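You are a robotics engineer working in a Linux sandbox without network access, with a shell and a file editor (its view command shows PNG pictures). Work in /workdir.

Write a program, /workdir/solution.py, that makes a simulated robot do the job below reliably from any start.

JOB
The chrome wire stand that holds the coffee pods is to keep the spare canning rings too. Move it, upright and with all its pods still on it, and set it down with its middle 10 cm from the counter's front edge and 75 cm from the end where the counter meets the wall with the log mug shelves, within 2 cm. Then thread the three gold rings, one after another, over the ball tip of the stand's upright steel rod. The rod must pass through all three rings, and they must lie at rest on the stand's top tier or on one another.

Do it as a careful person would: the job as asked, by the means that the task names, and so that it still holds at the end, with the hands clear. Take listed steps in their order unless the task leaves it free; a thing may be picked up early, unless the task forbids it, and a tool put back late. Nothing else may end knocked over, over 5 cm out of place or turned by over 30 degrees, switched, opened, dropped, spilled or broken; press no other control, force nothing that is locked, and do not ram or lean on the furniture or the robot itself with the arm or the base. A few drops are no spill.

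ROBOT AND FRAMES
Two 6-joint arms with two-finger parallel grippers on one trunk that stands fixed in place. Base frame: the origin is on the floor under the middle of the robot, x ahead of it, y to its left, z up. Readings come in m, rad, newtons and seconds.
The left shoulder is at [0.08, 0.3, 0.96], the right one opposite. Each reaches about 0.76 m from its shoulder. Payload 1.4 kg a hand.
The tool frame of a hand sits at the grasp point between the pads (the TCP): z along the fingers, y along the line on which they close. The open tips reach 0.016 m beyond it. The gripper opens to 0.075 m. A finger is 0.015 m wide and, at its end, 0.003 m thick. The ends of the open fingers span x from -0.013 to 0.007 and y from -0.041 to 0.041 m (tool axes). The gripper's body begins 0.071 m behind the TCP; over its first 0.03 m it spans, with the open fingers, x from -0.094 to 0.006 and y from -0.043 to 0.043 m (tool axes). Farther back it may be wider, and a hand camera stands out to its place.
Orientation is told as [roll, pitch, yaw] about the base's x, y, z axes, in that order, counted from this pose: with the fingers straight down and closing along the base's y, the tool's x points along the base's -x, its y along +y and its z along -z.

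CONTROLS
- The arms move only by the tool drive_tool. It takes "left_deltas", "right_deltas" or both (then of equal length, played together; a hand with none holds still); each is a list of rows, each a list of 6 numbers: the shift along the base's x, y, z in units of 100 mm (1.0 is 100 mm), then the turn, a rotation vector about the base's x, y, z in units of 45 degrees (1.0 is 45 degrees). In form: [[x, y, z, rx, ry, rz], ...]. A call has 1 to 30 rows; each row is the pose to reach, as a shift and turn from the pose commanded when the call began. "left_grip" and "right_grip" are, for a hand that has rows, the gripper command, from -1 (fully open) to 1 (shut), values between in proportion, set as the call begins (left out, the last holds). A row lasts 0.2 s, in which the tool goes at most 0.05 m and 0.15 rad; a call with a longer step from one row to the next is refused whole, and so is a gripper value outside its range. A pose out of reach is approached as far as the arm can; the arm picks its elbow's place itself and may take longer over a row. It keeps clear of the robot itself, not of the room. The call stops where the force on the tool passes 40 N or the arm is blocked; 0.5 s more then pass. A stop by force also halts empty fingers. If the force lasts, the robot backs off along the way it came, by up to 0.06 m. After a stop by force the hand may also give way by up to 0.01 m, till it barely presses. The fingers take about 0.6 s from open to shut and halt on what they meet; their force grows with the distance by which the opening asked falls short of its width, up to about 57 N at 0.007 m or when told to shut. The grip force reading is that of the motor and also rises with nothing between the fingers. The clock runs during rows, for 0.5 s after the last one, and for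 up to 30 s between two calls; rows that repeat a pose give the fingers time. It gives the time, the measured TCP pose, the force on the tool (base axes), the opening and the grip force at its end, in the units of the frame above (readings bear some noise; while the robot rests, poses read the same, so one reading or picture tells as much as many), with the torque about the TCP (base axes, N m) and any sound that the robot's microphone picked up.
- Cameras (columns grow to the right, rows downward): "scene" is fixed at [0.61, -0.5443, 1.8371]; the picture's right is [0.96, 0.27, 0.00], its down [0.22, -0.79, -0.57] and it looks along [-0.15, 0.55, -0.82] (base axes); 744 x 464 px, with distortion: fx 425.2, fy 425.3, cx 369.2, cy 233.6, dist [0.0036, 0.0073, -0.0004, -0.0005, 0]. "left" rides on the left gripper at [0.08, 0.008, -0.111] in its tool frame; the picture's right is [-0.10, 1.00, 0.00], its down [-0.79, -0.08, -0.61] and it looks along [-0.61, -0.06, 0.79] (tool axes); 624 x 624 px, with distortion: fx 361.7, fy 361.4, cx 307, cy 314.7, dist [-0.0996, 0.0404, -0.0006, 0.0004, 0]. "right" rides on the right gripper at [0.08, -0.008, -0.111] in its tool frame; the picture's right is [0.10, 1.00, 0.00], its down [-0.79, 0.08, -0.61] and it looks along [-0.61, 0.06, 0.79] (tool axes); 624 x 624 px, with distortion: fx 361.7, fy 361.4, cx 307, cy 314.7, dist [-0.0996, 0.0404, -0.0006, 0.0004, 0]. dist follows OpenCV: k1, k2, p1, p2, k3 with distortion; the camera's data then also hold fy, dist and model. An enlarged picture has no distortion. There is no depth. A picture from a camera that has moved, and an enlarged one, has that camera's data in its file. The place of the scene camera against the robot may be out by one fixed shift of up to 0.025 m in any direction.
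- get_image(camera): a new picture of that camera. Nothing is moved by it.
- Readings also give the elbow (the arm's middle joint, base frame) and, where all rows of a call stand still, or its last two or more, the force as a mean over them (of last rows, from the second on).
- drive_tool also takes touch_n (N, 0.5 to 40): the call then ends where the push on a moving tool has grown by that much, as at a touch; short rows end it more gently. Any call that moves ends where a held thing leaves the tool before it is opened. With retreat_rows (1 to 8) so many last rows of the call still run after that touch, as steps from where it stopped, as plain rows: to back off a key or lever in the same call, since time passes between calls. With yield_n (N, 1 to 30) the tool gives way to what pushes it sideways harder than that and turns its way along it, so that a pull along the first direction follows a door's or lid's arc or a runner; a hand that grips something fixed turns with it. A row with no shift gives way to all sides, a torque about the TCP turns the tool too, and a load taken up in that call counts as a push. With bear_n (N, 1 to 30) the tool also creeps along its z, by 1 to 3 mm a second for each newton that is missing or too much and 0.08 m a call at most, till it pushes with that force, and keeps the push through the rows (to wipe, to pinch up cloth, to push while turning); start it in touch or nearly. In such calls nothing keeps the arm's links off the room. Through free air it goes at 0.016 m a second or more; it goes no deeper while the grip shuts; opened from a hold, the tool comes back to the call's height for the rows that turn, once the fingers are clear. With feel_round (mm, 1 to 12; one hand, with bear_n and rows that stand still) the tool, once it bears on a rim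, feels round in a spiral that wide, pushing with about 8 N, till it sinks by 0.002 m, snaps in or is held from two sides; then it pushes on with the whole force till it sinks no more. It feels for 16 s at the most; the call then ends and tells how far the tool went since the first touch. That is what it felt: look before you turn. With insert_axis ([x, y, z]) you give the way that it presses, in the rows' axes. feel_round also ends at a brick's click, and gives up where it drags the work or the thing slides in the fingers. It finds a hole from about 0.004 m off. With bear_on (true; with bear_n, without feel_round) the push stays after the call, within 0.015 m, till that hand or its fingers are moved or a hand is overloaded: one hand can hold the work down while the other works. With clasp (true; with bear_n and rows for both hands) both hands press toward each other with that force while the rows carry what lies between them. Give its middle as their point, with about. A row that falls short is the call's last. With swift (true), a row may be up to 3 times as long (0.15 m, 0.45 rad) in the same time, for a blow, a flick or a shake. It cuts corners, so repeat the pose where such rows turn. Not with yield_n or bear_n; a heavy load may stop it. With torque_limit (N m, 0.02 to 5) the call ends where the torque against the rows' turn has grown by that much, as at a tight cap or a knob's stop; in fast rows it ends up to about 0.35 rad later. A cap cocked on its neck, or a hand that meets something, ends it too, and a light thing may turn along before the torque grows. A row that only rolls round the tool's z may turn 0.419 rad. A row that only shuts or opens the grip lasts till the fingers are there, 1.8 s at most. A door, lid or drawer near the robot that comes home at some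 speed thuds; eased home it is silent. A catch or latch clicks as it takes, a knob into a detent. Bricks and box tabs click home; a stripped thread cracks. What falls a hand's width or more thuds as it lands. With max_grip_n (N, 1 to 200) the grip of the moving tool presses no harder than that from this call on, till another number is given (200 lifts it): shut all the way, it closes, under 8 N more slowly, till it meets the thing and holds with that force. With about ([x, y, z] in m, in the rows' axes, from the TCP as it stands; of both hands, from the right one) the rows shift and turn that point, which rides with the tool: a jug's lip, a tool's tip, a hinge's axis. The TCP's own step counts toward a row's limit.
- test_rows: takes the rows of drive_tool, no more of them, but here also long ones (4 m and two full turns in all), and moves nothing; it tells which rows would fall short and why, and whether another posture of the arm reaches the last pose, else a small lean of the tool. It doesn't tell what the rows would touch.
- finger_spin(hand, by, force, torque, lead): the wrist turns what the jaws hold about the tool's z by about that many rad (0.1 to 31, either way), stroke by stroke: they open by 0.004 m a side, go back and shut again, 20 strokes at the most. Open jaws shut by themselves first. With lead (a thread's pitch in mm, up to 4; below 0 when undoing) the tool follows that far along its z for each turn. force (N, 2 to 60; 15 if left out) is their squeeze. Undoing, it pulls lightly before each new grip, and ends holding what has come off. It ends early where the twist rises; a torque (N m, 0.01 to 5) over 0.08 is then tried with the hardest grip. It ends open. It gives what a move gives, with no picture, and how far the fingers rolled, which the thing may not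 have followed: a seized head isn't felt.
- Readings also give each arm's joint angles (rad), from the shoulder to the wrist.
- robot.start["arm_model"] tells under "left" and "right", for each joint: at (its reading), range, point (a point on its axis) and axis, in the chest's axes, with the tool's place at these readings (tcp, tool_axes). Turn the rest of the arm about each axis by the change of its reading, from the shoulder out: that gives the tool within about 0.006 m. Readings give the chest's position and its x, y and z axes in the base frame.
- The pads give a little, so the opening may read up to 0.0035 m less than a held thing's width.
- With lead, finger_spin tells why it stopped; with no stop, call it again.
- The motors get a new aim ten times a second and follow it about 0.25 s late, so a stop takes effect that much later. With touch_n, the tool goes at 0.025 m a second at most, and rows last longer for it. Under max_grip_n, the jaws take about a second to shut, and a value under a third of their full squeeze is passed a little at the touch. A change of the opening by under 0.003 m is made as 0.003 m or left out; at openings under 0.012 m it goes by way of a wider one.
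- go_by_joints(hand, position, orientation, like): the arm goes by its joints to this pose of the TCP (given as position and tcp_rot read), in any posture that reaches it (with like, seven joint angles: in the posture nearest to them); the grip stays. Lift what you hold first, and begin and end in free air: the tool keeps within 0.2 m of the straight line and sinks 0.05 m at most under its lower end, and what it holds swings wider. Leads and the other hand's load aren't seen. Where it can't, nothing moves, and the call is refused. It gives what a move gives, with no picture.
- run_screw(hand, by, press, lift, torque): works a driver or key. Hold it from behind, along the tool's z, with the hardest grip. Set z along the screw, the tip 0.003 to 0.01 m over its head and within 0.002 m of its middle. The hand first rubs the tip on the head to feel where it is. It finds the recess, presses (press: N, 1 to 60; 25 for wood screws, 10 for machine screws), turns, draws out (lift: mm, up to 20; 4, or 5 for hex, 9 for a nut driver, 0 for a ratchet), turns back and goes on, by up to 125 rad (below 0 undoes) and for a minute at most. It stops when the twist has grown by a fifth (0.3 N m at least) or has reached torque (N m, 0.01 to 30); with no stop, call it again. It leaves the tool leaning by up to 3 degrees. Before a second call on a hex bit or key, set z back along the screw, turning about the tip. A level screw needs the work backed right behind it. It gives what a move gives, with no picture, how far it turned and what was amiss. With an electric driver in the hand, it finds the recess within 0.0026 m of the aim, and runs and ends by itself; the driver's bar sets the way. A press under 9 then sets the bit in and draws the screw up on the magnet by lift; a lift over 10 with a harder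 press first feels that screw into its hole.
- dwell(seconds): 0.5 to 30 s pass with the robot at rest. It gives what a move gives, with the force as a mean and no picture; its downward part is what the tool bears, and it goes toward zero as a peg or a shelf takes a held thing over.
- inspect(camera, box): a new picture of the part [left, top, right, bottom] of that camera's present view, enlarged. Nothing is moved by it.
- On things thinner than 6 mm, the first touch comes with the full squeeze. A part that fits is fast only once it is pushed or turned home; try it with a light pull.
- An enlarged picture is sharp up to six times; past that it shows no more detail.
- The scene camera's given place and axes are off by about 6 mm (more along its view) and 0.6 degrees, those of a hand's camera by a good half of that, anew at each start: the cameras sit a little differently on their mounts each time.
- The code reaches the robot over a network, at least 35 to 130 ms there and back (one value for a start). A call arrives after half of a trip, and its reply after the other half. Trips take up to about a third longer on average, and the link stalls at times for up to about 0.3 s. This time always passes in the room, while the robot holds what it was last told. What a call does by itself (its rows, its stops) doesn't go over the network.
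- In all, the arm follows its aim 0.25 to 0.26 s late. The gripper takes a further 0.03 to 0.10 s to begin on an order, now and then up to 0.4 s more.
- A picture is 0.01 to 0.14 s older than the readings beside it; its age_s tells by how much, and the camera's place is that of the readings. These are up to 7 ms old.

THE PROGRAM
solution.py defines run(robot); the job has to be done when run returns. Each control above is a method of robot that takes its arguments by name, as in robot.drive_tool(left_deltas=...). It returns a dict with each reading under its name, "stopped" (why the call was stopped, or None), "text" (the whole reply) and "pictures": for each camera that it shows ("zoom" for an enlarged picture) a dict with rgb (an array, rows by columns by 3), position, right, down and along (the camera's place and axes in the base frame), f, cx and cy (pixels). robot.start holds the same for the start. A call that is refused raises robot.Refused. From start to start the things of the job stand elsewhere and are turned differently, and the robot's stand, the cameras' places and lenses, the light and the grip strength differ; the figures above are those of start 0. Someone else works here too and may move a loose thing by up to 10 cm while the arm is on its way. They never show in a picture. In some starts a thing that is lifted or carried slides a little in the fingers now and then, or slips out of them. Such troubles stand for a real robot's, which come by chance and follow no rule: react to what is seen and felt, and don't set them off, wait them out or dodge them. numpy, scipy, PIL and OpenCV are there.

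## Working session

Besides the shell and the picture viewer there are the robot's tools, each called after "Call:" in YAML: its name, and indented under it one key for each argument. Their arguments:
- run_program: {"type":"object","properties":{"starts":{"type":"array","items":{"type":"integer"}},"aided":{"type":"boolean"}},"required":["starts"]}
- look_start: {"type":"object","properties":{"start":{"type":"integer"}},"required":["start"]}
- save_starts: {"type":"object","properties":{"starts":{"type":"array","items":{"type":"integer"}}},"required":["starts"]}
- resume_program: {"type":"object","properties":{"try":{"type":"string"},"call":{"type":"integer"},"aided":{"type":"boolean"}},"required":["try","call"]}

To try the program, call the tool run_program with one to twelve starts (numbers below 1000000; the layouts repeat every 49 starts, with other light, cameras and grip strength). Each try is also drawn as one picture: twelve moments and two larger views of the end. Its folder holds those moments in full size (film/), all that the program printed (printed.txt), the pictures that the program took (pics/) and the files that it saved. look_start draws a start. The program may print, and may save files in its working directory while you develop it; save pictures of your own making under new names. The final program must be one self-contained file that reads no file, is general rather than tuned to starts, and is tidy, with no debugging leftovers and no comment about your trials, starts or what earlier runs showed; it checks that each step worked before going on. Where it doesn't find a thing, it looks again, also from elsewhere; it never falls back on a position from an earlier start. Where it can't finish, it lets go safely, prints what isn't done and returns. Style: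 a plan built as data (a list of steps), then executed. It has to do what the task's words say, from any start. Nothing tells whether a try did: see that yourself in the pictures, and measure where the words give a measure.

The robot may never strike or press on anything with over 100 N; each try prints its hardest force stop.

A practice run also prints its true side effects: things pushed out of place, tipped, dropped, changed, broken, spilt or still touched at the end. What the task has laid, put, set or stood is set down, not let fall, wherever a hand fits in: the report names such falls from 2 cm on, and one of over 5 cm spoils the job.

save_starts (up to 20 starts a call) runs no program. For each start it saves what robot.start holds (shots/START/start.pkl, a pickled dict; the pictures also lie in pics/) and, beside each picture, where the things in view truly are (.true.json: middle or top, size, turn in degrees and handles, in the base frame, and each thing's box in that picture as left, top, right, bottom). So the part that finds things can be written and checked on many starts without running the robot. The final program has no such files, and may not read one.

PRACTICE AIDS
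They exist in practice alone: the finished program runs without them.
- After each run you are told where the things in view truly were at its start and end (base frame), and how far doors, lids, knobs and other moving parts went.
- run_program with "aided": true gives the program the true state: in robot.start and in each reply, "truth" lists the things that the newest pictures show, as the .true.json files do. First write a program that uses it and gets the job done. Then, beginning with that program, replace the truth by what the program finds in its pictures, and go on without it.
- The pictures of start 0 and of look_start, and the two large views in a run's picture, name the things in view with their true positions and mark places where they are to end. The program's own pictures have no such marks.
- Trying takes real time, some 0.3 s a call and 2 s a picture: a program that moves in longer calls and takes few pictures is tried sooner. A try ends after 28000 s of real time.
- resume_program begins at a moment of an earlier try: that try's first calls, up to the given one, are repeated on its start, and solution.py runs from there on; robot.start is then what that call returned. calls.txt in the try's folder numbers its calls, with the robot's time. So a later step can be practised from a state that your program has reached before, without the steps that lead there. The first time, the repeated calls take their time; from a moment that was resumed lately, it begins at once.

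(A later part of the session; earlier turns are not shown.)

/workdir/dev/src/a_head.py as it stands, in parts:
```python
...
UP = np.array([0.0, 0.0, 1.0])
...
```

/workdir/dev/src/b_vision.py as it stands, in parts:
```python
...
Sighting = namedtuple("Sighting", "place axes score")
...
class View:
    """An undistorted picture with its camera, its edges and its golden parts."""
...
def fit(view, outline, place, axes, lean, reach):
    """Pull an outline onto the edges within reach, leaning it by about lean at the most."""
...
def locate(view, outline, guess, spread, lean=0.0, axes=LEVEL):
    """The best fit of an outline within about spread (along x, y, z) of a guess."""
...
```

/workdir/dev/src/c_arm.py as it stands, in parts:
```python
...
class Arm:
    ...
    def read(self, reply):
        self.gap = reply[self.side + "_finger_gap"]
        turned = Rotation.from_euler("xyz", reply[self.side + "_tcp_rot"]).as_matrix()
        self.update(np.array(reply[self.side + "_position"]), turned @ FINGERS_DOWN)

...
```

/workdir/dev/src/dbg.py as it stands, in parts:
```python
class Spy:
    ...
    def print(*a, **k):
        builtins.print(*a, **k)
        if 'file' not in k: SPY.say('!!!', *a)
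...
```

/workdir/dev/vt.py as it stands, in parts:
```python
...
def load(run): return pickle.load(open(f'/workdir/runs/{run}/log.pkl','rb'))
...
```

```bash
cd /workdir/dev; cat src/b_vision.py; cat src/d_room.py; cat src/dbg.py; cat sub.py build.sh tr.sh
```

```text
# ---------------------------------------------------------------------------- pictures

EDGE_NOISE = 0.002

# A thing's foot (or a ring's middle), its axes, and how well its outline matched (0 to 1).
Sighting = namedtuple("Sighting", "place axes score")


def camera_axes(picture):
    return Rotation.from_matrix(np.transpose([picture["right"], picture["down"], picture["along"]])).as_matrix()


def sample(image, pixels):
    """The image's values at rows and columns of pixels; zero outside it."""
    return cv2.remap(image, np.ascontiguousarray(pixels, np.float32), None, cv2.INTER_LINEAR)


class View:
    """An undistorted picture with its camera, its edges and its golden parts."""

    def __init__(self, picture, eye, axes):
        self.eye, self.axes = eye, axes
        self.f, self.centre = picture["f"], np.array([picture["cx"], picture["cy"]])
        self.size = np.array(picture["rgb"].shape[1::-1])
        self.rgb = cv2.GaussianBlur(picture["rgb"].astype(np.float32), (0, 0), 0.8)
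        dx, dy = (cv2.Sobel(np.log(self.rgb + 25), -1, *way, scale=1 / 8) for way in ((1, 0), (0, 1)))
        xx, xy, yy = (dx * dx).sum(2), (dx * dy).sum(2), (dy * dy).sum(2)
        self.edges = np.dstack([xx - yy, 2 * xy]) / (xx + yy + EDGE_NOISE)[..., None]
        red, green, blue = cv2.split(self.rgb)
        self.gold = (np.minimum(red, green) - blue) / (red + green + blue + 20)

    def project(self, points):
        local = (points - self.eye) @ self.axes
        return self.centre + self.f * local[..., :2] / np.maximum(local[..., 2:], 0.01)

    def shows(self, pixels):
        return np.all((pixels > 1) & (pixels < self.size - 2), axis=-1)

    def pixels_per_metre(self, point):
        return self.f / np.linalg.norm(point - self.eye)

    def trace(self, points, tangents):
        """The pixels of an outline, and the directions across it."""
        pixels = self.project(points)
        way = unit(self.project(points + 1e-4 * tangents) - pixels)
        return pixels, np.stack([-way[..., 1], way[..., 0]], -1)

    def support(self, pixels, across, blur=0):
        """How well the picture's edges agree with an outline, point by point (-1 to 1)."""
        field = sample(cv2.GaussianBlur(self.edges, (0, 0), blur) if blur else self.edges, pixels)
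        x, y = across[..., 0], across[..., 1]
        return field[..., 0] * (x * x - y * y) + field[..., 1] * 2 * x * y


# An outline is a function of the eye's place in the thing's frame. It gives rows of
# points on the visible contours, each followed by the contour's direction.

def circle(radius, z, count=72):
    angles = np.linspace(0, 2 * np.pi, count, endpoint=False)
    cos, sin = np.cos(angles), np.sin(angles)
    return np.c_[radius * cos, radius * sin, np.full(count, z), -sin, cos, np.zeros(count)]


def line(start, end, count):
    return np.c_[np.linspace(start, end, count), np.tile(unit(np.subtract(end, start)), (count, 1))]


def tube(core, radius, eye):
    sideways = np.c_[radius * unit(np.cross(core[:, :3] - eye, core[:, 3:])), np.zeros((len(core), 3))]
    return np.vstack([core + sideways, core - sideways])


def facing(rim, eye):
    return (rim[:, :2] * (eye[:2] - rim[:, :2])).sum(1) > 0


def sight_radius(rim, eye, z):
    """How far from the axis the lines of sight to a rim's points pass the height z."""
    share = (z - eye[2]) / (rim[:, 2:3] - eye[2])
    return np.linalg.norm(eye[:2] + share * (rim[:, :2] - eye[:2]), axis=1)


def ball_outline(eye, count):
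    to_ball = unit(BALL_HEIGHT * UP - eye)
    sideways = unit(np.cross(to_ball, UP))
    disc = np.array([sideways, np.cross(to_ball, sideways), to_ball])
    return (circle(BALL_RADIUS, 0, count).reshape(-1, 2, 3) @ disc).reshape(-1, 6) + np.r_[BALL_HEIGHT * UP, ZERO]


def rod_outline(eye, lowest):
    return tube(line(lowest * UP, (BALL_HEIGHT - BALL_RADIUS) * UP, 36), ROD_RADIUS, eye)


def tip_outline(eye):
    return np.vstack([ball_outline(eye, 150), rod_outline(eye, TIER_HEIGHT + 2 * RING_HEIGHT)])


def stand_outline(eye):
    hoops = [tube(circle(HOOP_RADIUS, z), WIRE_RADIUS, eye) for z in HOOP_HEIGHTS]
    base = np.vstack([circle(BASE_RADIUS, 0), circle(BASE_RADIUS, BASE_HEIGHT)])
    return np.vstack([ball_outline(eye, 32), rod_outline(eye, HOOP_HEIGHTS[0]), *hoops, base[facing(base, eye)]])


def ring_outline(eye):
    if eye[2] < 0:
        return ring_outline(eye * [1, 1, -1]) * [1, 1, -1, 1, 1, -1]
    half = RING_HEIGHT / 2
    wall = np.vstack([circle(RING_RADIUS, -half), circle(RING_RADIUS, half - RING_CHAMFER)])
    top = circle(RING_RADIUS - RING_CHAMFER / 2, half - RING_CHAMFER / 3)
    foot = circle(RING_RADIUS - RING_WALL, -half)
    sides = tube(line(-0.7 * half * UP, 0.5 * half * UP, 10), RING_RADIUS, eye)
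    return np.vstack([wall[facing(wall, eye)], top[~facing(top, eye)], sides, circle(RING_HOLE, half),
                      foot[sight_radius(foot, eye, half) < RING_HOLE]])


def canister_outline(eye):
    rims = np.vstack([circle(CANISTER_RADIUS, z) for z in (0, *LABEL_HEIGHTS)])
    sides = tube(line(ZERO, LABEL_HEIGHTS[1] * UP, 50), CANISTER_RADIUS, eye)
    return np.vstack([rims[facing(rims, eye)], sides])


def placed(outline, view, place, axes):
    rows = outline((view.eye - place) @ axes)
    return rows[:, :3] @ axes.T + place, rows[:, 3:] @ axes.T


def match(view, outline, place, axes=LEVEL):
    """The share of an outline that the picture bears out."""
    pixels, across = view.trace(*placed(outline, view, place, axes))
    shown = view.shows(pixels)
    return float(view.support(pixels[None], across[None])[0][shown].sum() / max(shown.sum(), 0.4 * len(shown)))


def fit(view, outline, place, axes, lean, reach):
    """Pull an outline onto the edges within reach, leaning it by about lean at the most."""
    freedom = np.array([0.03, 0.03, 0.03, lean, lean])
    moved = np.zeros(5)
    for width in np.geomspace(max(reach * view.pixels_per_metre(place), 1.5), 1.0, 8).repeat(3):
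        points, tangents = placed(outline, view, place, axes)
        pixels, across = view.trace(points, tangents)
        offsets = np.arange(-round(3 * width), round(3 * width) + 1.0)
        strength = view.support(pixels[:, None] + offsets[:, None] * across[:, None], across[:, None])
        pull = np.maximum(strength, 0) ** 2 * np.exp(-0.5 * (offsets / width) ** 2)
        total = pull.sum(1) + 1e-9
        weight = total / (total + 1.0) / (2 * width) ** 2
        ways = [*LEVEL, *(np.cross(axis, points - place) for axis in LEVEL[:2])]
        slopes = np.stack([((view.project(points + 1e-5 * way) - pixels) * across).sum(1) for way in ways], 1)
        slopes *= freedom / 1e-5
        step = np.linalg.solve(slopes.T * weight @ slopes + np.eye(5),
                               1.5 * slopes.T @ (weight * (pull @ offsets) / total) - moved)
        moved += step
        place, axes = place + (step * freedom)[:3], turn(np.r_[(step * freedom)[3:], 0]) @ axes
    return Sighting(place, axes, match(view, outline, place, axes))


def turned_to(eye, places, rows):
    """Rows made for an eye along +x, for a round thing at each place: turned so as to face the eye."""
    ahead = unit((eye - places) * [1, 1, 0])
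    frames = np.stack([ahead, np.cross(UP, ahead), np.broadcast_to(UP, ahead.shape)], 1)
    return rows @ frames


def edge_evidence(view, outline, places, leans, blur):
    """How well the blurred edges agree with the outline at each of many poses."""
    away = view.eye - places.mean(0)
    rows = outline(np.array([np.hypot(away[0], away[1]), 0, away[2]]))[::3]
    points, tangents = (turned_to(view.eye, places, part) @ leans for part in (rows[:, :3], rows[:, 3:]))
    return view.support(*view.trace(points + places[:, None], tangents), blur).mean(1)


def ring_evidence(view, places):
    """How much of the way round each place is golden against its surroundings and its middle (up to 1)."""
    body, outside = circle(0.034, 0.003, 24)[:, :3], circle(0.05, 0, 24)[:, :3]
    outside[:, 2] = -outside[:, 0] * RING_HEIGHT / 0.1
    body, outside, middle = (sample(view.gold, view.project(turned_to(view.eye, places, part) + places[:, None]))
                             for part in (body, outside, np.zeros((1, 3))))
    contrast = [np.clip((body - other) / 0.07, -1, 1).mean(1) for other in (outside, middle)]
    return 0.7 * contrast[0] + 0.3 * contrast[1]


def golden_wall(view, ring):
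    """Whether a good part of a ring's near wall is golden."""
    wall = circle(RING_RADIUS, -0.002)
    points = wall[facing(wall, (view.eye - ring.place) @ ring.axes), :3] @ ring.axes.T + ring.place
    return np.mean(sample(view.gold, view.project(points)[None]) > 0.1) > 0.3


def peaks(places, scores, spacing, count):
    """Indices of the best scores whose places lie apart."""
    found, scores = [], scores.copy()
    while len(found) < count and scores.max() > -np.inf:
        found.append(int(scores.argmax()))
        scores[np.linalg.norm(places - places[found[-1]], axis=1) < spacing] = -np.inf
    return found


def locate(view, outline, guess, spread, lean=0.0, axes=LEVEL):
    """The best fit of an outline within about spread (along x, y, z) of a guess."""
    def steepness(place, axes):
        return np.abs((unit(view.eye - place) * axes[..., 2]).sum(-1))

    def edge_on(*pose):
        """Any two lines would pass for a ring seen edge-on, so that counts only where it is expected."""
        return (steepness(*pose) < min(0.11, steepness(guess, axes) - 0.085)) & (outline is ring_outline)

    def plausible(seen):
        return (np.linalg.norm(seen.place - guess) < 2 * np.max(spread) + 0.003 and not edge_on(seen.place, seen.axes)
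                and (outline is not ring_outline or golden_wall(view, seen)))

    draws = np.random.default_rng(0).uniform(-1, 1, (6000, 5))
    places = guess + spread * draws[:, :3]
    leans = turn(np.c_[lean * draws[:, 3:], np.zeros(len(draws))]) @ axes
    reach = max(0.002, 0.04 * np.max(spread))
    scores = edge_evidence(view, outline, places, leans.transpose(0, 2, 1), reach * view.pixels_per_metre(guess))
    starts = [(places[i], leans[i]) for i in peaks(places, scores - edge_on(places, leans), 3 * reach, 8)]
    fits = [fit(view, outline, *start, lean, 1.3 * reach) for start in [(guess, axes), *starts]]
    return max([Sighting(guess, axes, 0.0), *filter(plausible, fits)], key=lambda seen: seen.score)


def grid(step, z):
    """Places all over the counter."""
    xs, ys = (np.arange(low, high, step) for low, high in COUNTER_SPAN)
    return np.stack(np.meshgrid(xs, ys, [z]), -1).reshape(-1, 3)


def ring_candidates(view):
    """Places on the counter where the picture may show a ring."""
    places = grid(0.005, COUNTER_Z + RING_HEIGHT / 2)
    scores = ring_evidence(view, places)
    return [places[i] for i in peaks(places, scores, 0.05, 6) if scores[i] > 0.55]


def count_pods(view, stand):
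    """How many green-rimmed lids show on the stand's base."""
    red, green, blue = cv2.split(view.rgb / np.sqrt(np.median(view.rgb, axis=(0, 1)) + 1))
    greenish = np.float32(green > 1.1 * np.maximum(red, blue))
    lids = np.vstack([circle(radius, POD_TOP, 120)[:, :3] for radius in np.arange(0.03, 0.07, 0.002)])
    rims = (lids[:, None] + circle(POD_RIM, 0, 36)[:, :3]) @ stand.axes.T + stand.place
    scores = sample(greenish, view.project(rims)).mean(1)
    return sum(scores[i] > 0.27 for i in peaks(lids, scores, 2 * POD_RIM, 6))


def step_scores(view, mix, level, starts, ends, inward):
    """How clearly a shade drops past a level across each of many lines (up to 1), going against inward.

    mix weighs the logarithms of red, green and blue into the shade; the level counts from the counter's.
    """
    shade = np.log(view.rgb + 10) @ np.float32(mix)
    patch = view.project(grid(0.02, COUNTER_Z))
    shade -= np.median(sample(shade, patch[view.shows(patch)][None])) + level
    points = np.linspace(starts, ends, 100, axis=1)
    pixels, across = view.trace(points, unit(ends - starts)[:, None])
    across *= np.sign(((view.project(points + 0.001 * inward) - pixels) * across).sum(2, keepdims=True))
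    steps = 0
    for far in (1, 2, 3):
        inside, outside = sample(shade, pixels + far * across), sample(shade, pixels - far * across)
        steps += np.tanh((inside - outside) / 0.3) * np.clip(1 + np.minimum(inside, -outside) / 0.2, 0, 1) / 3
    steps *= np.clip(2 * view.support(pixels, across), 0, 1)
    shown = view.shows(pixels + 3 * across) & view.shows(pixels - 3 * across)
    return (steps * shown).sum(1) / np.maximum(shown.sum(1), 40)


def find_front_edge(view):
    """Two points of the slab's front edge, the one nearer the wall last, or None."""
    x, slant = (part.ravel() for part in np.meshgrid(np.arange(0.33, 0.62, 0.001), np.arange(-0.04, 0.041, 0.002)))
    z = COUNTER_Z - np.where(view.eye[0] > x, SLAB_CHAMFER, SLAB_THICKNESS)
    starts, ends = np.c_[x - slant, np.full_like(x, -0.45), z], np.c_[x + slant, np.full_like(x, 0.45), z]
    scores = step_scores(view, (0, 0, 1), -0.3, starts, ends, LEVEL[0])
    best = scores.argmax()
    return (at_height(starts[best], COUNTER_Z), at_height(ends[best], COUNTER_Z)) if scores[best] > 0.3 else None


def find_wall(view, near, along):
    """Where the front edge meets the wall, told by both edges of the wooden trim, and how clearly (0 if not)."""
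    places, inward = near + np.arange(-0.2, 0.2, 0.001)[:, None] * along, np.cross(UP, along)
    lower, upper = (step_scores(view, (-2, 1, 1), level, places + z * UP, places + z * UP + 0.26 * inward, along)
                    for z, level in zip(TRIM_HEIGHTS, (-0.42, -0.9)))
    scores = (lower + 0.1) * (upper + 0.1)
    best, rival = peaks(places, scores, 0.02, 2)
    return places[best] - TRIM_DEPTH * along, scores[best] * (scores[best] > max(0.06, 1.4 * scores[rival]))


class Camera:
    """Takes enlarged pictures. A hand camera's eye and axes are kept in the tool frame."""

    def __init__(self, robot, name, arm=None):
        self.robot, self.name, self.arm = robot, name, arm
        picture = robot.start["pictures"][name]
        self.f, self.centre = picture["f"], np.array([picture["cx"], picture["cy"]])
        self.size = np.array(picture["rgb"].shape[1::-1])
        self.eye, self.axes = np.array(picture["position"]), camera_axes(picture)
        if arm:
            self.eye, self.axes = arm.axes.T @ (self.eye - arm.tcp), arm.axes.T @ self.axes

    def pose(self):
        if self.arm is None:
            return self.eye, self.axes
        return self.arm.spot(self.eye).point, self.arm.true_axes @ self.axes

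    def look(self, point=None, radius=0.0):
        """A picture of all within radius of a point, or of the whole view."""
        box = np.r_[0, 0, self.size]
        if point is not None:
            eye, axes = self.pose()
            local = (point - eye) @ axes
            scale = self.f / max(local[2], 0.05)
            half = np.clip(scale * radius, self.size.min() / 12, self.size.min() / 2)
            middle = np.clip(self.centre + scale * local[:2], half, self.size - half)
            box = np.r_[middle - half, middle + half]
        picture = self.robot.inspect(camera=self.name, box=[int(value) for value in box])["pictures"]["zoom"]
        if self.arm:
            axes = camera_axes(picture) @ self.axes.T
            self.arm.update(picture["position"] - axes @ self.eye, axes)
        return View(picture, *self.pose())

    def level(self, sightings, heights):
        """Put the camera's pose right, given upright things and the heights of their places."""
        rows, misses = [np.diag([1 / 0.012, 1 / 0.012, 1 / 0.02])], [ZERO]
        for (place, axes, _), height in zip(sightings, heights):
            x, y, _ = place - self.eye
            rows.append([[y / 0.003, -x / 0.003, 1 / 0.003], [0, 1 / 0.008, 0], [1 / 0.008, 0, 0]])
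            misses.append([(height - place[2]) / 0.003, -axes[0, 2] / 0.008, axes[1, 2] / 0.008])
        about_x, about_y, rise = np.linalg.lstsq(np.vstack(rows), np.concatenate(misses), rcond=None)[0]
        self.eye, self.axes = self.eye + rise * UP, turn([about_x, about_y, 0]) @ self.axes


# ---------------------------------------------------------------------------- room

# Boxes of fixed furniture: from and to which depth behind the counter's front edge,
# distance from the wall and height over the counter.
FIXTURES = np.array([
    [[-0.2, -1, -1], [1, 0.02, 2]],           # wall and trim
    [[-1, -1, -1], [-0.08, 0.1, 2]],          # curtain
    [[0, -1, 0.36], [1, 0.14, 2]],            # mug shelves
    [[-0.02, 0.09, 0.33], [0.04, 0.15, 2]],   # their post
    [[0.31, 0.18, 0], [1, 0.42, 0.4]],        # coffee machine
])
MARGIN, LEAST_MARGIN = 0.025, 0.004


def outside(excess):
    """Signed distance from a box or can, given by how much a point exceeds each of its extents."""
    return np.linalg.norm(np.maximum(excess, 0), axis=-1) + np.minimum(excess.max(-1), 0)


def ring_of_spheres(radius, z, size):
    return np.c_[circle(radius, z, 16)[:, :3], np.full(16, size)]


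def as_cargo(spheres, held):
    """Spheres that cover a thing, in the tool frame of the hand that holds it."""
    return np.c_[held.place + spheres[:, :3] @ held.axes.T, spheres[:, 3]]


RING_SPHERES = ring_of_spheres(RING_RADIUS - 0.007, 0, 0.008)
STAND_SPHERES = np.vstack([ring_of_spheres(BASE_RADIUS - 0.004, z, 0.005) for z in (0.005, *HOOP_HEIGHTS)])


class Room:
    """What has been seen of the counter and the things on it."""

    def __init__(self):
        self.corner, self.axes, self.corner_score = None, LEVEL, 0.0
        self.stand, self.canister, self.rings = None, None, []
        self.threaded, self.top_ring = 0, ZERO   # how many rings are on the rod, and the top one's place on the stand

    def on_counter(self, depth, from_wall):
        return self.corner + self.axes @ [depth, from_wall, 0]

    def measures(self, points):
        """Depth behind the front edge, distance from the wall and height over the counter."""
        return (points - self.corner) @ self.axes

    @property
    def goal(self):
        """Midway between the places that the slab's face and the drawer handles give as the front edge."""
        return self.on_counter(FROM_EDGE - HANDLES_PROUD / 2, FROM_WALL)

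    def clearance(self, spheres, without=None):
        """For each pose, how far its spheres keep from everything but the thing named. Fingers may touch the counter."""
        points = spheres[..., :3]
        local = self.measures(points)
        gaps = [outside(np.maximum(low - local, local - high)) for low, high in FIXTURES]
        over_counter = outside(np.stack([-local[..., 0], local[..., 2]], -1))
        gaps.append(np.where(np.arange(spheres.shape[1]) < len(HAND_SPHERES), over_counter, np.inf))
        cans = [(self.stand, BASE_RADIUS, TIER_HEIGHT), (self.stand, BALL_RADIUS, BALL_HEIGHT + BALL_RADIUS),
                (self.canister, CANISTER_RADIUS, CANISTER_HEIGHT),
                *((ring, RING_RADIUS, RING_HEIGHT / 2) for ring in self.rings)]
        for thing, radius, height in cans:
            if thing is not None and thing is not without:
                away = points - thing.place
                gaps.append(outside(np.stack([np.hypot(away[..., 0], away[..., 1]) - radius, away[..., 2] - height], -1)))
        return (np.min(gaps, axis=0) - spheres[..., 3]).min(-1)

    def risk(self, arm, spots, gap, without=None, held=None, cover=NO_SPHERES):
        """0 for a way with room to spare, more for a tight one, infinite if it is blocked or out of reach."""
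        path = arm.route(spots, held.place if held else ZERO)
        if path is None:
            return np.inf
        room = self.clearance(arm.spheres(path, gap, as_cargo(cover, held) if held else cover), without)
        if room.min() < min(LEAST_MARGIN, room[0] - 0.003):
            return np.inf
        tight = np.maximum(1 - room / MARGIN, 0) ** 2
        return float(tight.max() + tight.mean())


def safest(options, risk, good_enough=0.05):
    """The option of least risk, the earlier ones being preferred, and its risk; None if all are barred."""
    best, least = None, np.inf
    for number, option in enumerate(options):
        if least < good_enough + 0.01 * number:
            break
        value = risk(option) + 0.01 * number
        if value < least:
            best, least = option, value
    return best, least




class Spy:
    def __init__(s, robot):
        s.r = robot; s.start = robot.start; s.Refused = robot.Refused; s.log = []; s.n = 0; s.out = open('trace.txt', 'w')
        s.state = {k: v for k, v in robot.start.items() if k not in ('pictures', 'truth', 'text')}
        s.truth = robot.start.get('truth'); s.known = {}; s.cmd = {}
        s.log.append(dict(cam='start', state=dict(s.state), truth=s.truth, pics={c: {k: v for k, v in p.items() if k != 'rgb'} for c, p in robot.start['pictures'].items()}))
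        s.state.pop('arm_model')
    def say(s, *a): print(*a, file=s.out, flush=True)
    def where(s):
        import sys
        f = sys._getframe(); n = []
        while f:
            if isinstance(f.f_locals.get('self'), Job) and f.f_code.co_name[0] != '<': n.append(f.f_code.co_name)
            f = f.f_back
        return n
    def __getattr__(s, name):
        def call(**kw):
            r = getattr(s.r, name)(**kw); s.n += 1; w = s.where() or ['']
            s.state.update({k: v for k, v in r.items() if k not in ('pictures', 'truth', 'text')})
            if r.get('pictures'):
                s.truth = r.get('truth')
                p = dict(list(r['pictures'].values())[0]); p['rgb'] = cv2.imencode('.webp', p['rgb'][:, :, ::-1], [cv2.IMWRITE_WEBP_QUALITY, 95])[1]
                s.log.append(dict(cam=kw['camera'], box=kw.get('box'), tag='<'.join(w[:2]), pic=p, truth=s.truth, state=dict(s.state), call=s.n, extra={'marks': [], 'fits': []}))
                tr = [(o['name'][:5], o['centre'], o['tilt']) for o in s.truth or [] if o['name'] in ('pod stand', 'canning ring')]
                new = [t for t in tr if str(t) not in s.known]
                s.known.update({str(t): 1 for t in tr})
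                s.say(f"[{s.n}] PIC {len(s.log)-1} {kw['camera']} {s.log[-1]['tag']}", new or '')
            elif name == 'go_by_joints':
                s.cmd[kw['hand']] = (np.array(kw['position']), Rotation.from_euler('xyz', kw['orientation']).as_matrix() @ FINGERS_DOWN)
                if r['stopped']: s.say(f"[{s.n}] anchor STOP", r['stopped'])
            elif name == 'drive_tool':
                h = 'left' if 'left_deltas' in kw else 'right'
                extra = [l for l in r['text'].split('\n') if not l.startswith(('left_', 'right_', 'chest', 'time', 'left joints', 'right joints', 'stops so far', 'stopped in'))]
                a = Rotation.from_euler('xyz', r[h + '_tcp_rot']).as_matrix() @ FINGERS_DOWN
                row = np.array(kw[h + '_deltas'][-1]); c = s.cmd.get(h, (np.array(r[h + '_position']), a)); c = (c[0] + 0.1 * row[:3], turn(row[3:] * np.pi / 4) @ c[1])
                miss = f"m{np.linalg.norm(c[0] - r[h + '_position']) * 1000:.0f}/{np.degrees(np.linalg.norm(rotvec_of(c[1] @ a.T))):.0f}"
                import sys
                arm = sys._getframe(1).f_locals.get('self')
                if isinstance(arm, Arm) and arm.load:
                    qm = arm.solve(np.array(r[h + '_position']), a, arm.q)[0]; miss += f" w{(arm.solve(*c, qm)[0] - qm)[3]:.3f} L{arm.load:.1f}"
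                s.cmd[h] = (np.array(r[h + '_position']), a) if r['stopped'] else c
                s.say(f"[{s.n}] t={r['time_s']} {w[0]} {h[0]} n={len(kw[h+'_deltas'])} {(np.array(r[h+'_position'])*1000).round().astype(int)} t{np.degrees(np.arctan2(-a[2,0],-a[2,2])):.0f} y{np.degrees(np.arctan2(-a[0,1],a[1,1])):.0f} g{r[h+'_finger_gap']*1000:.1f} F{np.round(r[h+'_contact_force']).astype(int)} {miss}", ('STOP ' + r['stopped'][11:70]) if r['stopped'] else '', extra or '')
            return r
        return call


_locate = locate
def locate(view, outline, guess, spread, lean=0.0, axes=LEVEL):
    s = _locate(view, outline, guess, spread, lean, axes); e = SPY.log[-1]
    e['extra']['marks'].append((view.project(placed(outline, view, s.place, s.axes)[0]).astype(np.float32), (255, 255, 0) if not e['extra']['marks'] else (255, 0, 255)))
    e['extra']['fits'].append((outline.__name__, guess, spread, lean, axes, tuple(s))); e['extra']['pose'] = (view.eye, view.axes)
    name = {'stand_outline': 'pod stand', 'tip_outline': 'pod stand', 'ring_outline': 'canning ring', 'canister_outline': 'creamer canister'}[outline.__name__]
    c = s.place + (0 if name == 'canning ring' else 0.125 * s.axes[:, 2])
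    T = [np.array(o['centre']) for o in SPY.truth or [] if o['name'] == name]
    err = ((c - min(T, key=lambda q: np.linalg.norm(q - c))) * 1000).round().astype(int) if T else ''
    SPY.say(f"     {outline.__name__[:5]} {s.score:.2f} {(s.place*1000).round().astype(int)} d{((s.place-guess)*1000).round().astype(int)} lean{np.degrees(s.axes[:2,2]).round(1)} err{err}")
    return s


_find_wall = find_wall
def find_wall(view, near, along):
    r = _find_wall(view, near, along); SPY.say('     WALL', (r[0] * 1000).round(), along.round(3), round(r[1], 2)); SPY.log[-1]['extra']['pose'] = (view.eye, view.axes)
    SPY.log[-1]['extra']['marks'].append((view.project(np.vstack([line(r[0] + TRIM_DEPTH * along + z * UP, r[0] + TRIM_DEPTH * along + z * UP + .26 * np.cross(UP, along), 30) for z in TRIM_HEIGHTS] + [line(r[0], r[0] + .4 * along, 40)])[:, :3]), (255, 255, 0)))
    return r


_count_pods = count_pods
def count_pods(view, stand):
    n = _count_pods(view, stand); SPY.say('     PODS', n); return n


_run = run
def run(robot):
    import pickle, builtins, time
    global SPY, print
    SPY = Spy(robot); t0 = time.process_time()
    def print(*a, **k):
        builtins.print(*a, **k)
        if 'file' not in k: SPY.say('!!!', *a)
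    np.set_printoptions(precision=4, suppress=True, linewidth=200)
    try: _run(SPY)
    finally:
        SPY.say('END calls', SPY.n, 'pics', len(SPY.log), 'cpu', round(time.process_time() - t0))
        pickle.dump(SPY.log, open('log.pkl', 'wb'))
def sub(p,*pairs):
    p='/workdir/dev/src/'+p; s=open(p).read()
    for a,b in pairs:
        if isinstance(a,tuple):
            i=s.index(a[0]); j=s.index(a[1],i); s=s[:i]+b+s[j:]
        else:
            assert s.count(a)==1,(a,s.count(a)); s=s.replace(a,b)
    open(p,'w').write(s)
cd /workdir/dev/src; cat a_head.py b_vision.py c_arm.py d_room.py e_job.py > ../final.py; cat ../final.py dbg.py > ../../solution.py; python3 -c "import ast;ast.parse(open('/workdir/solution.py').read())"
#!/bin/sh
# compact trace: joins fit lines to their picture, leaves out scene surveys
python3 - "$@" <<'P'
import sys,re
L=open('/workdir/runs/'+sys.argv[1]+'/trace.txt').read().split('\n'); a=int(sys.argv[2]) if len(sys.argv)>2 else 0; b=int(sys.argv[3]) if len(sys.argv)>3 else 9999
out=[]
for l in L:
    if l.startswith('     '): out[-1]+=' |'+re.sub(r' +',' ',l)
    else: out.append(l)
n=0
for l in out:
    m=re.match(r'\[(\d+)\]',l); n=int(m.group(1)) if m else n
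    if not a<=n<=b: continue
    if len(sys.argv)<5 and re.search(r'PIC \d+ scene (see_rings|find|level|see_stand)',l) and '[(' not in l: continue
    print(re.sub(r' +',' ',l).replace('[ ','[').replace("('canni', ","(R").replace("('pod s', ","(S")[:230])
P
```

```bash
cd /workdir; ls runs | tail -12; grep -n '!!!' runs/022_start22/trace.txt runs/022_start35/trace.txt runs/022_start33/trace.txt | cut -c1-200; dev/tr.sh 022_start35 30 75
```

```text
017_start33
018_start33
019_start33
020_start33
021_start33
022_start22
022_start3
022_start33
022_start35
023_start33
024_start33
025_start33
runs/022_start22/trace.txt:96:!!! thread ring 1: the right hand does not see the thing where it was
runs/022_start22/trace.txt:257:!!! thread ring 3: the right arm was stopped on its way
runs/022_start22/trace.txt:318:!!! Done: the stand is at its new place with the three rings on its rod.
runs/022_start35/trace.txt:92:!!! set the stand down at its new place: the thing before the right hand does not lie as it did
runs/022_start35/trace.txt:113:!!! set the stand down at its new place: the thing before the right hand does not lie as it did
runs/022_start35/trace.txt:133:!!! set the stand down at its new place: the thing before the right hand does not lie as it did
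runs/022_start35/trace.txt:153:!!! set the stand down at its new place: the thing before the right hand does not lie as it did
runs/022_start35/trace.txt:173:!!! set the stand down at its new place: the thing before the right hand does not lie as it did
runs/022_start35/trace.txt:193:!!! set the stand down at its new place: the thing before the right hand does not lie as it did
runs/022_start35/trace.txt:213:!!! set the stand down at its new place: the thing before the right hand does not lie as it did
runs/022_start35/trace.txt:229:!!! Not done: set the stand down at its new place; look at the rod from close by; thread ring 1; thread ring 2; thread ring 3; see all the pods on the stand
runs/022_start33/trace.txt:104:!!! set the stand down at its new place: the right arm was stopped on its way
runs/022_start33/trace.txt:135:!!! set the stand down at its new place: the right arm was stopped on its way
runs/022_start33/trace.txt:172:!!! set the stand down at its new place: the right arm was stopped on its way
runs/022_start33/trace.txt:203:!!! set the stand down at its new place: the right arm was stopped on its way
runs/022_start33/trace.txt:234:!!! set the stand down at its new place: the right arm was stopped on its way
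runs/022_start33/trace.txt:478:!!! Done: the stand is at its new place with the three rings on its rod.
[30] PIC 19 left sight<take_stand | stand 0.65 [658 385 910] d[-1 0 0] lean[0. 0.2] err[-5 7 0]
[31] t=35.8 take_stand l n=5 [668 382 1125] t91 y17 g75.1 F[-6 0 -2] m6/0 
[32] PIC 20 left sight<take_stand | stand 0.60 [656 385 910] d[-2 0 0] lean[0.2 -0.1] err[-7 7 0]
[33] t=38.1 take_stand l n=3 [668 382 1122] t90 y17 g6.8 F[-6 -1 0] m4/0 
[34] t=40.4 carry_stand l n=9 [670 381 1160] t90 y17 g6.8 F[-1 -1 -7] m72/11 w-0.103 L4.8 
[35] PIC 21 scene see_held_stand<carry_stand [(S[0.667, 0.378, 1.07], 1)] | stand 0.53 [657 377 948] d[2 -7 4] lean[1.5 0.4] err[-7 0 3]
[36] t=44.2 carry_stand l n=13 [592 288 1145] t91 y2 g6.8 F[1 0 -6] m63/11 w-0.112 L4.8 
[37] PIC 22 scene see_held_stand<carry_stand [(S[0.589, 0.288, 1.057], 1)] | stand 0.53 [582 287 934] d[2 3 0] lean[0.7 0.1] err[-6 -1 2]
[38] t=51.2 carry_stand l n=28 [593 -46 1152] t92 y-29 g6.8 F[0 0 -3] m61/10 w-0.106 L4.8 
[39] PIC 23 scene see_held_stand<carry_stand [(S[0.593, -0.043, 1.061], 1)] | stand 0.57 [588 -42 938] d[5 5 -2] lean[0.1 -1.1] err[-5 -1 2]
[40] t=55.1 carry_stand l n=13 [597 -145 1154] t92 y-35 g6.8 F[-8 8 -8] m65/10 w-0.105 L4.8 
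[41] PIC 24 scene see_held_stand<place_stand [(S[0.597, -0.144, 1.061], 0)] | stand 0.57 [593 -145 938] d[2 1 -2] lean[0.1 0.2] err[-4 -1 2]
[42] t=58.1 lower_stand l n=9 [596 -148 1129] t93 y-35 g6.8 F[8 -6 -2] m70/10 w-0.102 L4.8 
[43] t=60.1 lower_stand l n=7 [596 -148 1126] t93 y-35 g6.8 F[8 -8 4] m4/0 
[44] PIC 25 scene see_held_stand<place_stand [(S[0.596, -0.147, 1.036], 0)] | stand 0.58 [592 -147 913] d[-3 2 3] lean[-0.3 0. ] err[-4 0 2]
[45] t=63.1 release_stand l n=3 [596 -148 1126] t93 y-35 g75.1 F[0 0 0] m4/0 
[46] t=69.4 withdraw l n=28 [259 300 941] t16 y-0 g75.1 F[1 -2 2] m4/0 
[48] PIC 26 scene see_corner<move_stand [(S[0.596, -0.147, 1.035], 0)]
[49] PIC 27 scene see_corner<move_stand | WALL [495. 553. 910.] [0.009 -1. 0. ] 0.85
[56] t=74.9 take_stand r n=3 [263 -302 932] t15 y-0 g75.1 F[0 0 0] m0/0 
[57] t=77.9 take_stand r n=12 [424 -234 1114] t45 y26 g75.1 F[-2 -1 -2] m4/1 
[58] PIC 34 right sight<take_stand | stand 0.40 [598 -132 926] d[5 14 16] lean[5.3 0.7] err[13 17 16]
[59] t=80.7 take_stand r n=8 [518 -186 1149] t80 y26 g75.1 F[-1 0 2] m8/1 
[60] PIC 35 right sight<take_stand | stand 0.64 [610 -119 913] d[-5 10 3] lean[-7.2 -4.7] err[-2 17 1]
!!! set the stand down at its new place: the thing before the right hand does not lie as it did
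[61] PIC 36 scene stand_has_moved<let_go | stand 0.45 [592 -147 912] d[-22 -17 2] lean[0. -0.1] err[-4 0 2]
[62] t=87.4 withdraw r n=24 [260 -301 966] t10 y-1 g75.1 F[3 0 2] m1/0 
[70] t=92.9 take_stand r n=3 [261 -301 966] t10 y-1 g75.1 F[0 0 -1] m0/0 
[71] t=95.8 take_stand r n=12 [426 -235 1149] t40 y25 g75.1 F[-4 0 -4] m3/1 
[72] PIC 43 right sight<take_stand | stand 0.65 [618 -128 924] d[25 18 14] lean[-8.9 -5.2] err[2 7 12]
!!! set the stand down at its new place: the thing before the right hand does not lie as it did
[73] PIC 44 scene stand_has_moved<let_go 
[74] t=100.6 withdraw r n=15 [259 -302 967] t10 y-1 g75.1 F[-1 3 -2] m1/0 
```

```bash
cd /workdir; cat dev/t20.py dev/vt.py dev/mont.py; python3 dev/mont.py runs/022_start35 3 34 35 43; dev/tr.sh 022_start22 50 70; dev/tr.sh 022_start22 150 175
```

```text
import pickle,sys,cv2,numpy as np
exec(open('src/a_head.py').read()+open('src/b_vision.py').read())
def getview(run,i,cache={}):
    if run not in cache: cache[run]=pickle.load(open(f'/workdir/runs/{run}/log.pkl','rb'))
    e=cache[run][i]; p=dict(e['pic']); p['rgb']=cv2.imdecode(p['rgb'],1)[:,:,::-1]
    return View(p,*e['extra']['pose']),e
np.set_printoptions(precision=4,suppress=True,linewidth=200)
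for run,i in (('016_start3',37),('016_start3',45),('016_start22',63)):
    view,e=getview(run,i)
    name,guess,spread,lean,axes,res=e['extra']['fits'][0]
    outline=ring_outline
    draws = np.random.default_rng(0).uniform(-1, 1, (6000, 5))
    places = guess + spread * draws[:, :3]
    leans = turn(np.c_[lean * draws[:, 3:], np.zeros(len(draws))]) @ axes
    reach = max(0.002, 0.04 * np.max(spread))
    scores = edge_evidence(view, outline, places, leans.transpose(0, 2, 1), reach * view.pixels_per_metre(guess))
    print(run,i,spread,lean,view.pixels_per_metre(guess))
    for k in peaks(places, scores, 3 * reach, 8):
        s=fit(view, outline, places[k], leans[k], lean, 1.3 * reach)
        eye=(view.eye - s.place) @ s.axes
        wall=circle(RING_RADIUS, -0.002); points = wall[facing(wall, eye), :3] @ s.axes.T + s.place
        print(round(scores[k],2),(places[k]-guess),(s.place-guess),round(s.score,2),round(unit(eye)[2],3),np.round(np.percentile(sample(view.gold, view.project(points)[None]),[10,50,90]),2), ring_evidence(view,s.place[None]))
import pickle,sys,time,glob,numpy as np,cv2
np.set_printoptions(precision=1,suppress=True,linewidth=200)
exec(open('/workdir/dev/src/a_head.py').read()+open('/workdir/dev/src/b_vision.py').read())
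def load(run): return pickle.load(open(f'/workdir/runs/{run}/log.pkl','rb'))
def pic(e):
    p=dict(e['pic'])
    if p['rgb'].ndim<3: p['rgb']=cv2.imdecode(p['rgb'],1)[:,:,::-1]
    return p
def view(e):
    p=pic(e); return View(p,np.array(p['position']),camera_axes(p))
def truth(e,n): return [np.array(o['centre']) for o in e['truth'] or [] if o['name']==n]
def draw(v,items,S=500,flip=False,crop=True):
    im=np.ascontiguousarray(v.rgb.astype(np.uint8)[:,:,::-1]); U=[v.project(placed(o,v,s.place,s.axes)[0]) for o,s in items]; A=np.vstack(U); A=A[v.shows(A)] if v.shows(A).any() else np.array([[0,0],v.size])
    c=(A.min(0)+A.max(0))/2; h=(A.max(0)-A.min(0)).max()*.58+5
    if not crop: c=v.size/2; h=v.size.max()/2
    k=S/2/h*(-1 if flip else 1); M=np.array([[k,0,S/2-k*c[0]],[0,k,S/2-k*c[1]]]); im=cv2.warpAffine(im,M,(S,S),flags=cv2.INTER_CUBIC)
    for u in U:
        for q in u@M[:,:2].T+M[:,2]:
            if abs(q).max()<5000: cv2.circle(im,tuple(np.round(q*16).astype(int)),14,(255,255,0),-1,cv2.LINE_AA,4)
    return im
def save(ims,n,name='m.png'):
    while len(ims)%n: ims.append(ims[0]*0)
    cv2.imwrite('/workdir/dev/'+name,np.vstack([np.hstack(ims[k:k+n]) for k in range(0,len(ims),n)]))
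def lean(s): return np.degrees(s.axes[:2,2])
import sys,pickle,cv2,numpy as np
L=pickle.load(open(sys.argv[1]+'/log.pkl','rb')); idx=[int(a) for a in sys.argv[3:]]; n=int(sys.argv[2])
S=min(1500//n,624)
ims=[]
for i in idx:
    im=L[i]['pic']['rgb']
    im=cv2.imdecode(im,1) if im.ndim<3 else im[:,:,::-1]
    im=np.ascontiguousarray(im)
    for uv,col in L[i].get('extra',{}).get('marks',[]):
        for q in uv:
            if abs(q).max()<5000: cv2.circle(im,(int(round(q[0])),int(round(q[1]))),1,col,-1)
    h,w=im.shape[:2]
    if w>h: im=im[:,(w-h)//2:(w+h)//2] if L[i]['box'] is not None and L[i]['box'][2]-L[i]['box'][0]<600 else np.vstack([im,np.zeros((w-h,w,3),np.uint8)])
    if L[i]['cam']!='scene': im=im[::-1,::-1]
    im=cv2.resize(np.ascontiguousarray(im),(S,S),interpolation=cv2.INTER_AREA); cv2.putText(im,f"{i} {L[i]['tag']}",(5,18),0,0.6,(0,255,255),2); ims.append(im)
while len(ims)%n: ims.append(ims[0]*0)
cv2.imwrite('/workdir/dev/m.png',np.vstack([np.hstack(ims[k:k+n]) for k in range(0,len(ims),n)]))
[55] t=79.9 look_at_stack r n=3 [260 -301 930] t15 y-1 g75.0 F[0 0 0] m0/0 
[56] t=84.1 look_at_stack r n=17 [474 -188 1164] t42 y15 g75.0 F[-4 -2 -6] m2/1 
[57] PIC 33 right sight<orient | stand 0.70 [630 -153 918] d[12 8 8] lean[-2.7 1. ] err[21 -5 8]
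[58] PIC 34 right look_at_stack | ring_ 0.00 [618 -161 1085] d[0 0 0] lean[0. 0.] err[5 -172 168] | ring_ 0.00 [618 -161 1100] d[0 0 0] lean[0. 0.] err[5 -172 183] | ring_ 0.00 [618 -161 1115] d[0 0 0] lean[0. 0.] err[5 -172 198]
[59] t=90.5 withdraw r n=19 [260 -299 936] t17 y1 g75.0 F[0 -1 2] m3/1 
[61] t=93.5 take_ring r n=3 [260 -300 936] t17 y1 g40.0 F[1 0 0] m0/0 
[62] t=99.5 take_ring r n=26 [594 40 972] t47 y33 g40.0 F[8 4 4] m6/1 
[63] PIC 35 right sight<take_ring [(R[0.548, 0.011, 0.917], 0)] | ring_ 0.39 [577 13 915] d[-50 17 -2] lean[9. -0.6] err[29 2 -2]
!!! thread ring 1: the right hand does not see the thing where it was
[64] PIC 36 scene stand_has_moved<let_go 
[65] t=106.5 withdraw r n=28 [260 -299 936] t17 y1 g40.0 F[0 1 2] m3/0 
[150] t=232.9 thread r n=14 [683 -315 966] t48 y-1 g4.3 F[-14 -1 -3] m6/1 
[151] PIC 79 right see_held_ring<thread [(R[0.686, -0.287, 0.948], 1)] | ring_ 0.72 [699 -298 949] d[0 0 -2] lean[-0.2 -0.2] err[13 -11 1]
[152] PIC 80 scene stand_has_moved<thread 
[153] t=238.6 thread r n=20 [609 -179 1200] t66 y11 g4.3 F[4 0 1] m8/1 
[154] PIC 81 right see_held_ring<thread [(R[0.61, -0.15, 1.179], 18)] | ring_ 0.59 [620 -160 1184] d[0 0 -3] lean[-17.4 -3.6] err[10 -10 5]
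[155] PIC 82 right orient_by_ball<thread | tip_o 0.72 [614 -155 916] d[-5 5 6] lean[0. 0.] err[11 -9 6]
[156] t=242.4 thread r n=11 [602 -174 1222] t69 y11 g4.3 F[-3 -1 -4] m2/0 
[157] t=243.4 thread r n=2 [605 -174 1204] t66 y11 g4.3 F[0 0 2] m3/0 
[158] t=244.4 thread r n=2 [606 -173 1202] t66 y11 g4.3 F[7 1 4] m13/2 
[159] PIC 83 right see_held_ring<thread [(R[0.607, -0.144, 1.18], 18)] | ring_ 0.57 [620 -161 1180] d[0 0 -3] lean[-17.6 -3.3] err[13 -17 0] | ring_ 0.56 [620 -161 1180] d[0 0 -3] lean[-17.5 -3.2] err[13 -17 0] | ring_ 0.56 [620 -
[160] PIC 84 right orient_by_ball<thread | tip_o 0.65 [617 -162 910] d[-2 -1 0] lean[0. 0.] err[14 -16 0]
[161] t=249.8 thread r n=16 [605 -173 1154] t58 y11 g4.3 F[0 0 0] m10/1 
[162] PIC 85 right see_held_ring<thread [(R[0.603, -0.143, 1.135], 10)] | ring_ 0.55 [615 -161 1132] d[-3 -1 -2] lean[-9.4 -2.2] err[12 -18 -3] | ring_ 0.53 [615 -161 1132] d[-3 -1 -2] lean[-9.4 -2.1] err[12 -18 -3] | ring_ 0.53 [
[163] PIC 86 right sight<orient | stand 0.43 [618 -159 907] d[0 1 -3] lean[0. -1.2] err[15 -16 -3]
[164] t=255.1 lay_ring r n=15 [612 -175 1136] t56 y12 g4.3 F[4 1 6] m17/3 
[165] t=257.0 lay_ring r n=3 [613 -174 1138] t56 y12 g20.3 F[0 1 1] m19/3 
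[166] t=258.1 lay_ring r n=11 [614 -174 1145] t57 y12 g20.3 F[0 0 -1] m64/0 ['right hand out of reach, approached as far as the arm can: row 2 (row 2: joint 3 at its end (1 is at the shoulder); short by 0.004 m and 0.017 rad)']
!!! thread ring 3: the right arm was stopped on its way
[168] PIC 87 scene stand_has_moved<let_go [(R[0.611, -0.145, 1.101], 0), (R[0.611, -0.143, 1.116], 0)] | stand 0.34 [617 -162 912] d[-1 -2 2] lean[-0.2 0.3] err[14 -16 2]
[169] t=267.1 withdraw r n=30 [376 -258 1163] t40 y5 g20.3 F[5 2 7] m2/1 
[170] t=269.9 withdraw r n=11 [260 -300 939] t17 y0 g20.3 F[1 -1 2] m3/0 
```

View /workdir/dev/m.png

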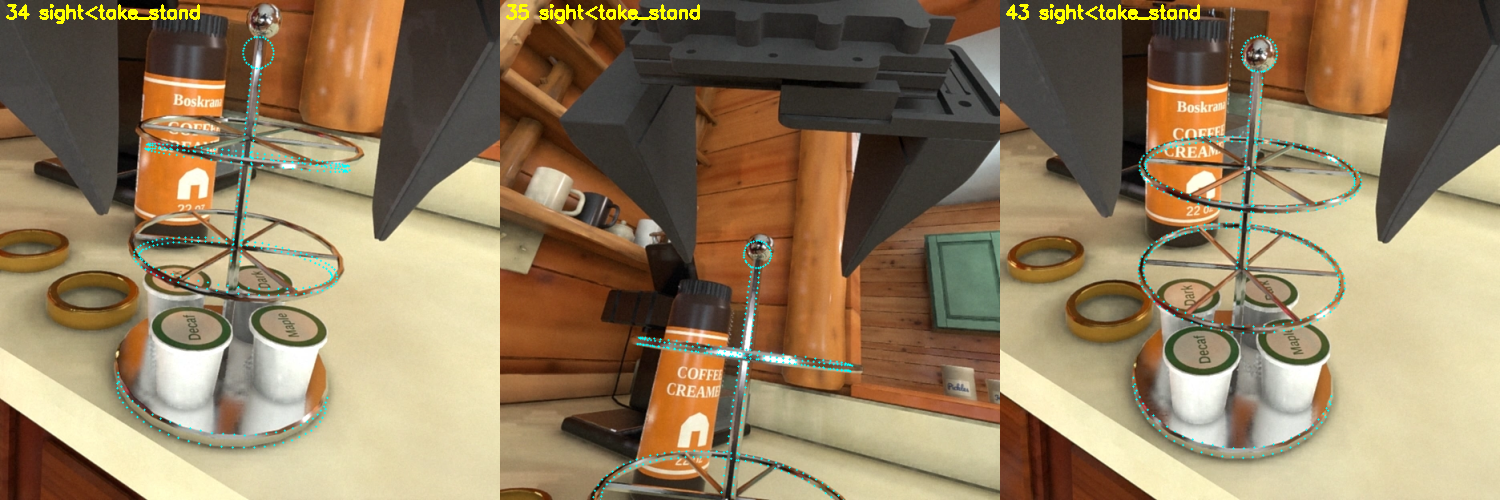

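```bash
cd /workdir/dev; cat > t30.py <<'E'
# collect hand-camera sightings of the stand / rings with a confirmed best fit
import pickle,glob,os,cv2,numpy as np
exec(open('src/a_head.py').read()+open('src/b_vision.py').read())
out=[]
for f in sorted(glob.glob('/workdir/runs/*/log.pkl')):
    run=f.split('/')[-2]
    if int(run[:3])<9 or run[:3] in('018','019','020','021','023','024','025'): continue
    try: L=pickle.load(open(f,'rb'))
    except Exception as e: print(run,e); continue
    n=0
    for i,e in enumerate(L):
        if e['cam'] in('left','right') and e.get('extra',{}).get('fits') and e['tag'].startswith('sight'):
            name,guess,spread,lean,axes,res=e['extra']['fits'][0]
            out.append(dict(run=run,i=i,tag=e['tag'],name=name,pic=e['pic'],pose=e['extra']['pose'],guess=guess,spread=spread,lean=lean,axes=axes,res=res,cam=e['cam'],state=e['state'],truth=e['truth'])); n+=1
    print(run,n)
pickle.dump(out,open('sightset.pkl','wb'))
from collections import Counter
print(Counter((o['name'],o['tag'],round(float(o['spread'][0]),3)) for o in out))
E
python3 t30.py; ls -la sightset.pkl
```

```text
009_start2 0
010_start2 49
012_start0 17
012_start1 21
012_start2 20
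012_start3 24
013_start14 19
013_start17 20
013_start22 19
013_start27 1
013_start33 18
013_start9 1
016_start10 21
016_start22 29
016_start27 24
016_start3 28
016_start33 40
016_start9 23
017_start33 9
022_start22 20
022_start3 21
022_start33 43
022_start35 13
Counter({('ring_outline', 'sight<take_ring', 0.03): 181, ('stand_outline', 'sight<take_stand', 0.03): 152, ('stand_outline', 'sight<orient', 0.025): 62, ('stand_outline', 'sight<orient', 0.012): 45, ('stand_outline', 'sight<line_up', 0.08): 22, ('stand_outline', 'sight<thread', 0.02): 14, ('stand_outline', 'sight<thread', 0.015): 2, ('stand_outline', 'sight<look_at_stack', 0.04): 2})
-rw-r--r-- 1 agent agent 38410562 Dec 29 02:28 sightset.pkl
```

```bash
cd /workdir/dev; cat > t31.py <<'E'
import pickle,cv2,numpy as np,time
exec(open('src/a_head.py').read()+open('src/b_vision.py').read())
np.set_printoptions(precision=1,suppress=True,linewidth=200)
S=pickle.load(open('sightset.pkl','rb'))
def V(o):
    p=dict(o['pic']); p['rgb']=cv2.imdecode(p['rgb'],1)[:,:,::-1]; return View(p,*o['pose'])
keep=[]
for o in S:
    if o['name']!='stand_outline' or o['spread'][0]<0.02: continue
    v=V(o); s=Sighting(*o['res']); best=fit(v,stand_outline,s.place,s.axes,0.1,0.002)
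    for k in range(2):
        t=locate(v,stand_outline,best.place,np.full(3,(0.015,0.03)[k]),(0.05,0.15)[k],best.axes)
        if t.score>best.score: best=t
    d=np.linalg.norm(v.eye-best.place-0.125*UP)
    o['best']=tuple(best); keep.append(o)
    moved=np.linalg.norm(best.place+.2*best.axes[:,2]-s.place-.2*s.axes[:,2])
    if moved>0.003 or best.score<0.5: print(o['run'],o['i'],o['tag'],f"d{d:.2f} old {s.score:.2f} best {best.score:.2f} moved {moved*1000:.0f}",np.degrees(best.axes[:2,2]),(best.place-o['guess'])*1000,flush=True)
pickle.dump(keep,open('standset.pkl','wb')); print(len(keep))
E
time python3 t31.py
```

```text
010_start2 49 sight<thread d0.21 old 0.43 best 0.44 moved 0 [-0.2  0.5] [-8.5 -2.3  1.7]
010_start2 51 sight<thread d0.23 old 0.37 best 0.43 moved 17 [2.7 1.1] [ 2.  -1.  -7.9]
010_start2 109 sight<thread d0.22 old 0.36 best 0.45 moved 8 [5.6 2.2] [-1.1 12.9 -7.3]
010_start2 111 sight<thread d0.24 old 0.31 best 0.40 moved 60 [13.3  2.1] [  6.   12.6 -16.2]
010_start2 129 sight<thread d0.21 old 0.37 best 0.42 moved 2 [-0.6  0.1] [-8.9 -1.1  0.3]
010_start2 131 sight<thread d0.23 old 0.44 best 0.50 moved 18 [2.5 0.1] [ 6.2  3.4 -4.4]
010_start2 146 sight<thread d0.24 old 0.25 best 0.32 moved 21 [-6.3 -3. ] [31.1  9.8 -7.8]
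010_start2 161 sight<thread d0.20 old 0.26 best 0.30 moved 5 [ 1.5 -0.2] [-19.3  -0.6   1.2]
010_start2 176 sight<thread d0.21 old 0.26 best 0.29 moved 13 [ 5.7 -0.1] [-17.4   2.9  -2.6]
010_start2 191 sight<thread d0.20 old 0.27 best 0.33 moved 3 [ 4.8 -0.6] [-16.4   1.6  -2.7]
010_start2 206 sight<thread d0.21 old 0.26 best 0.31 moved 12 [ 5.4 -0.1] [-14.7   0.5   0.2]
010_start2 221 sight<thread d0.24 old 0.27 best 0.32 moved 22 [-6.5 -3.7] [33.9 12.2 -5.1]
010_start2 236 sight<thread d0.21 old 0.29 best 0.34 moved 3 [-0.8  0.3] [-9.9 -2.5  0.7]
010_start2 251 sight<thread d0.23 old 0.27 best 0.31 moved 21 [-4.3 -0.7] [25.8  3.2 -3.3]
012_start1 10 sight<line_up d0.37 old 0.55 best 0.61 moved 5 [ 2.3 -0.1] [  2.   -2.1 -12. ]
012_start2 10 sight<line_up d0.38 old 0.50 best 0.58 moved 5 [ 0.3 -1.9] [17.8 -1.8  4.7]
016_start9 18 sight<take_stand d0.28 old 0.49 best 0.62 moved 13 [-9.3 -2.3] [41.3 12.8  1.3]
016_start9 43 sight<take_stand d0.12 old 0.51 best 0.59 moved 3 [ 0.6 -0. ] [-1.5 -0.   0.6]
022_start35 18 sight<take_stand d0.23 old 0.57 best 0.56 moved 4 [ 0.8 -0.7] [ 0.4  7.5 10.1]
022_start35 34 sight<take_stand d0.35 old 0.40 best 0.63 moved 42 [-3.6 -4.6] [ 1.5 13.9 32.7]
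252
real	2m35.299s
user	2m26.867s
sys	0m10.679s
```

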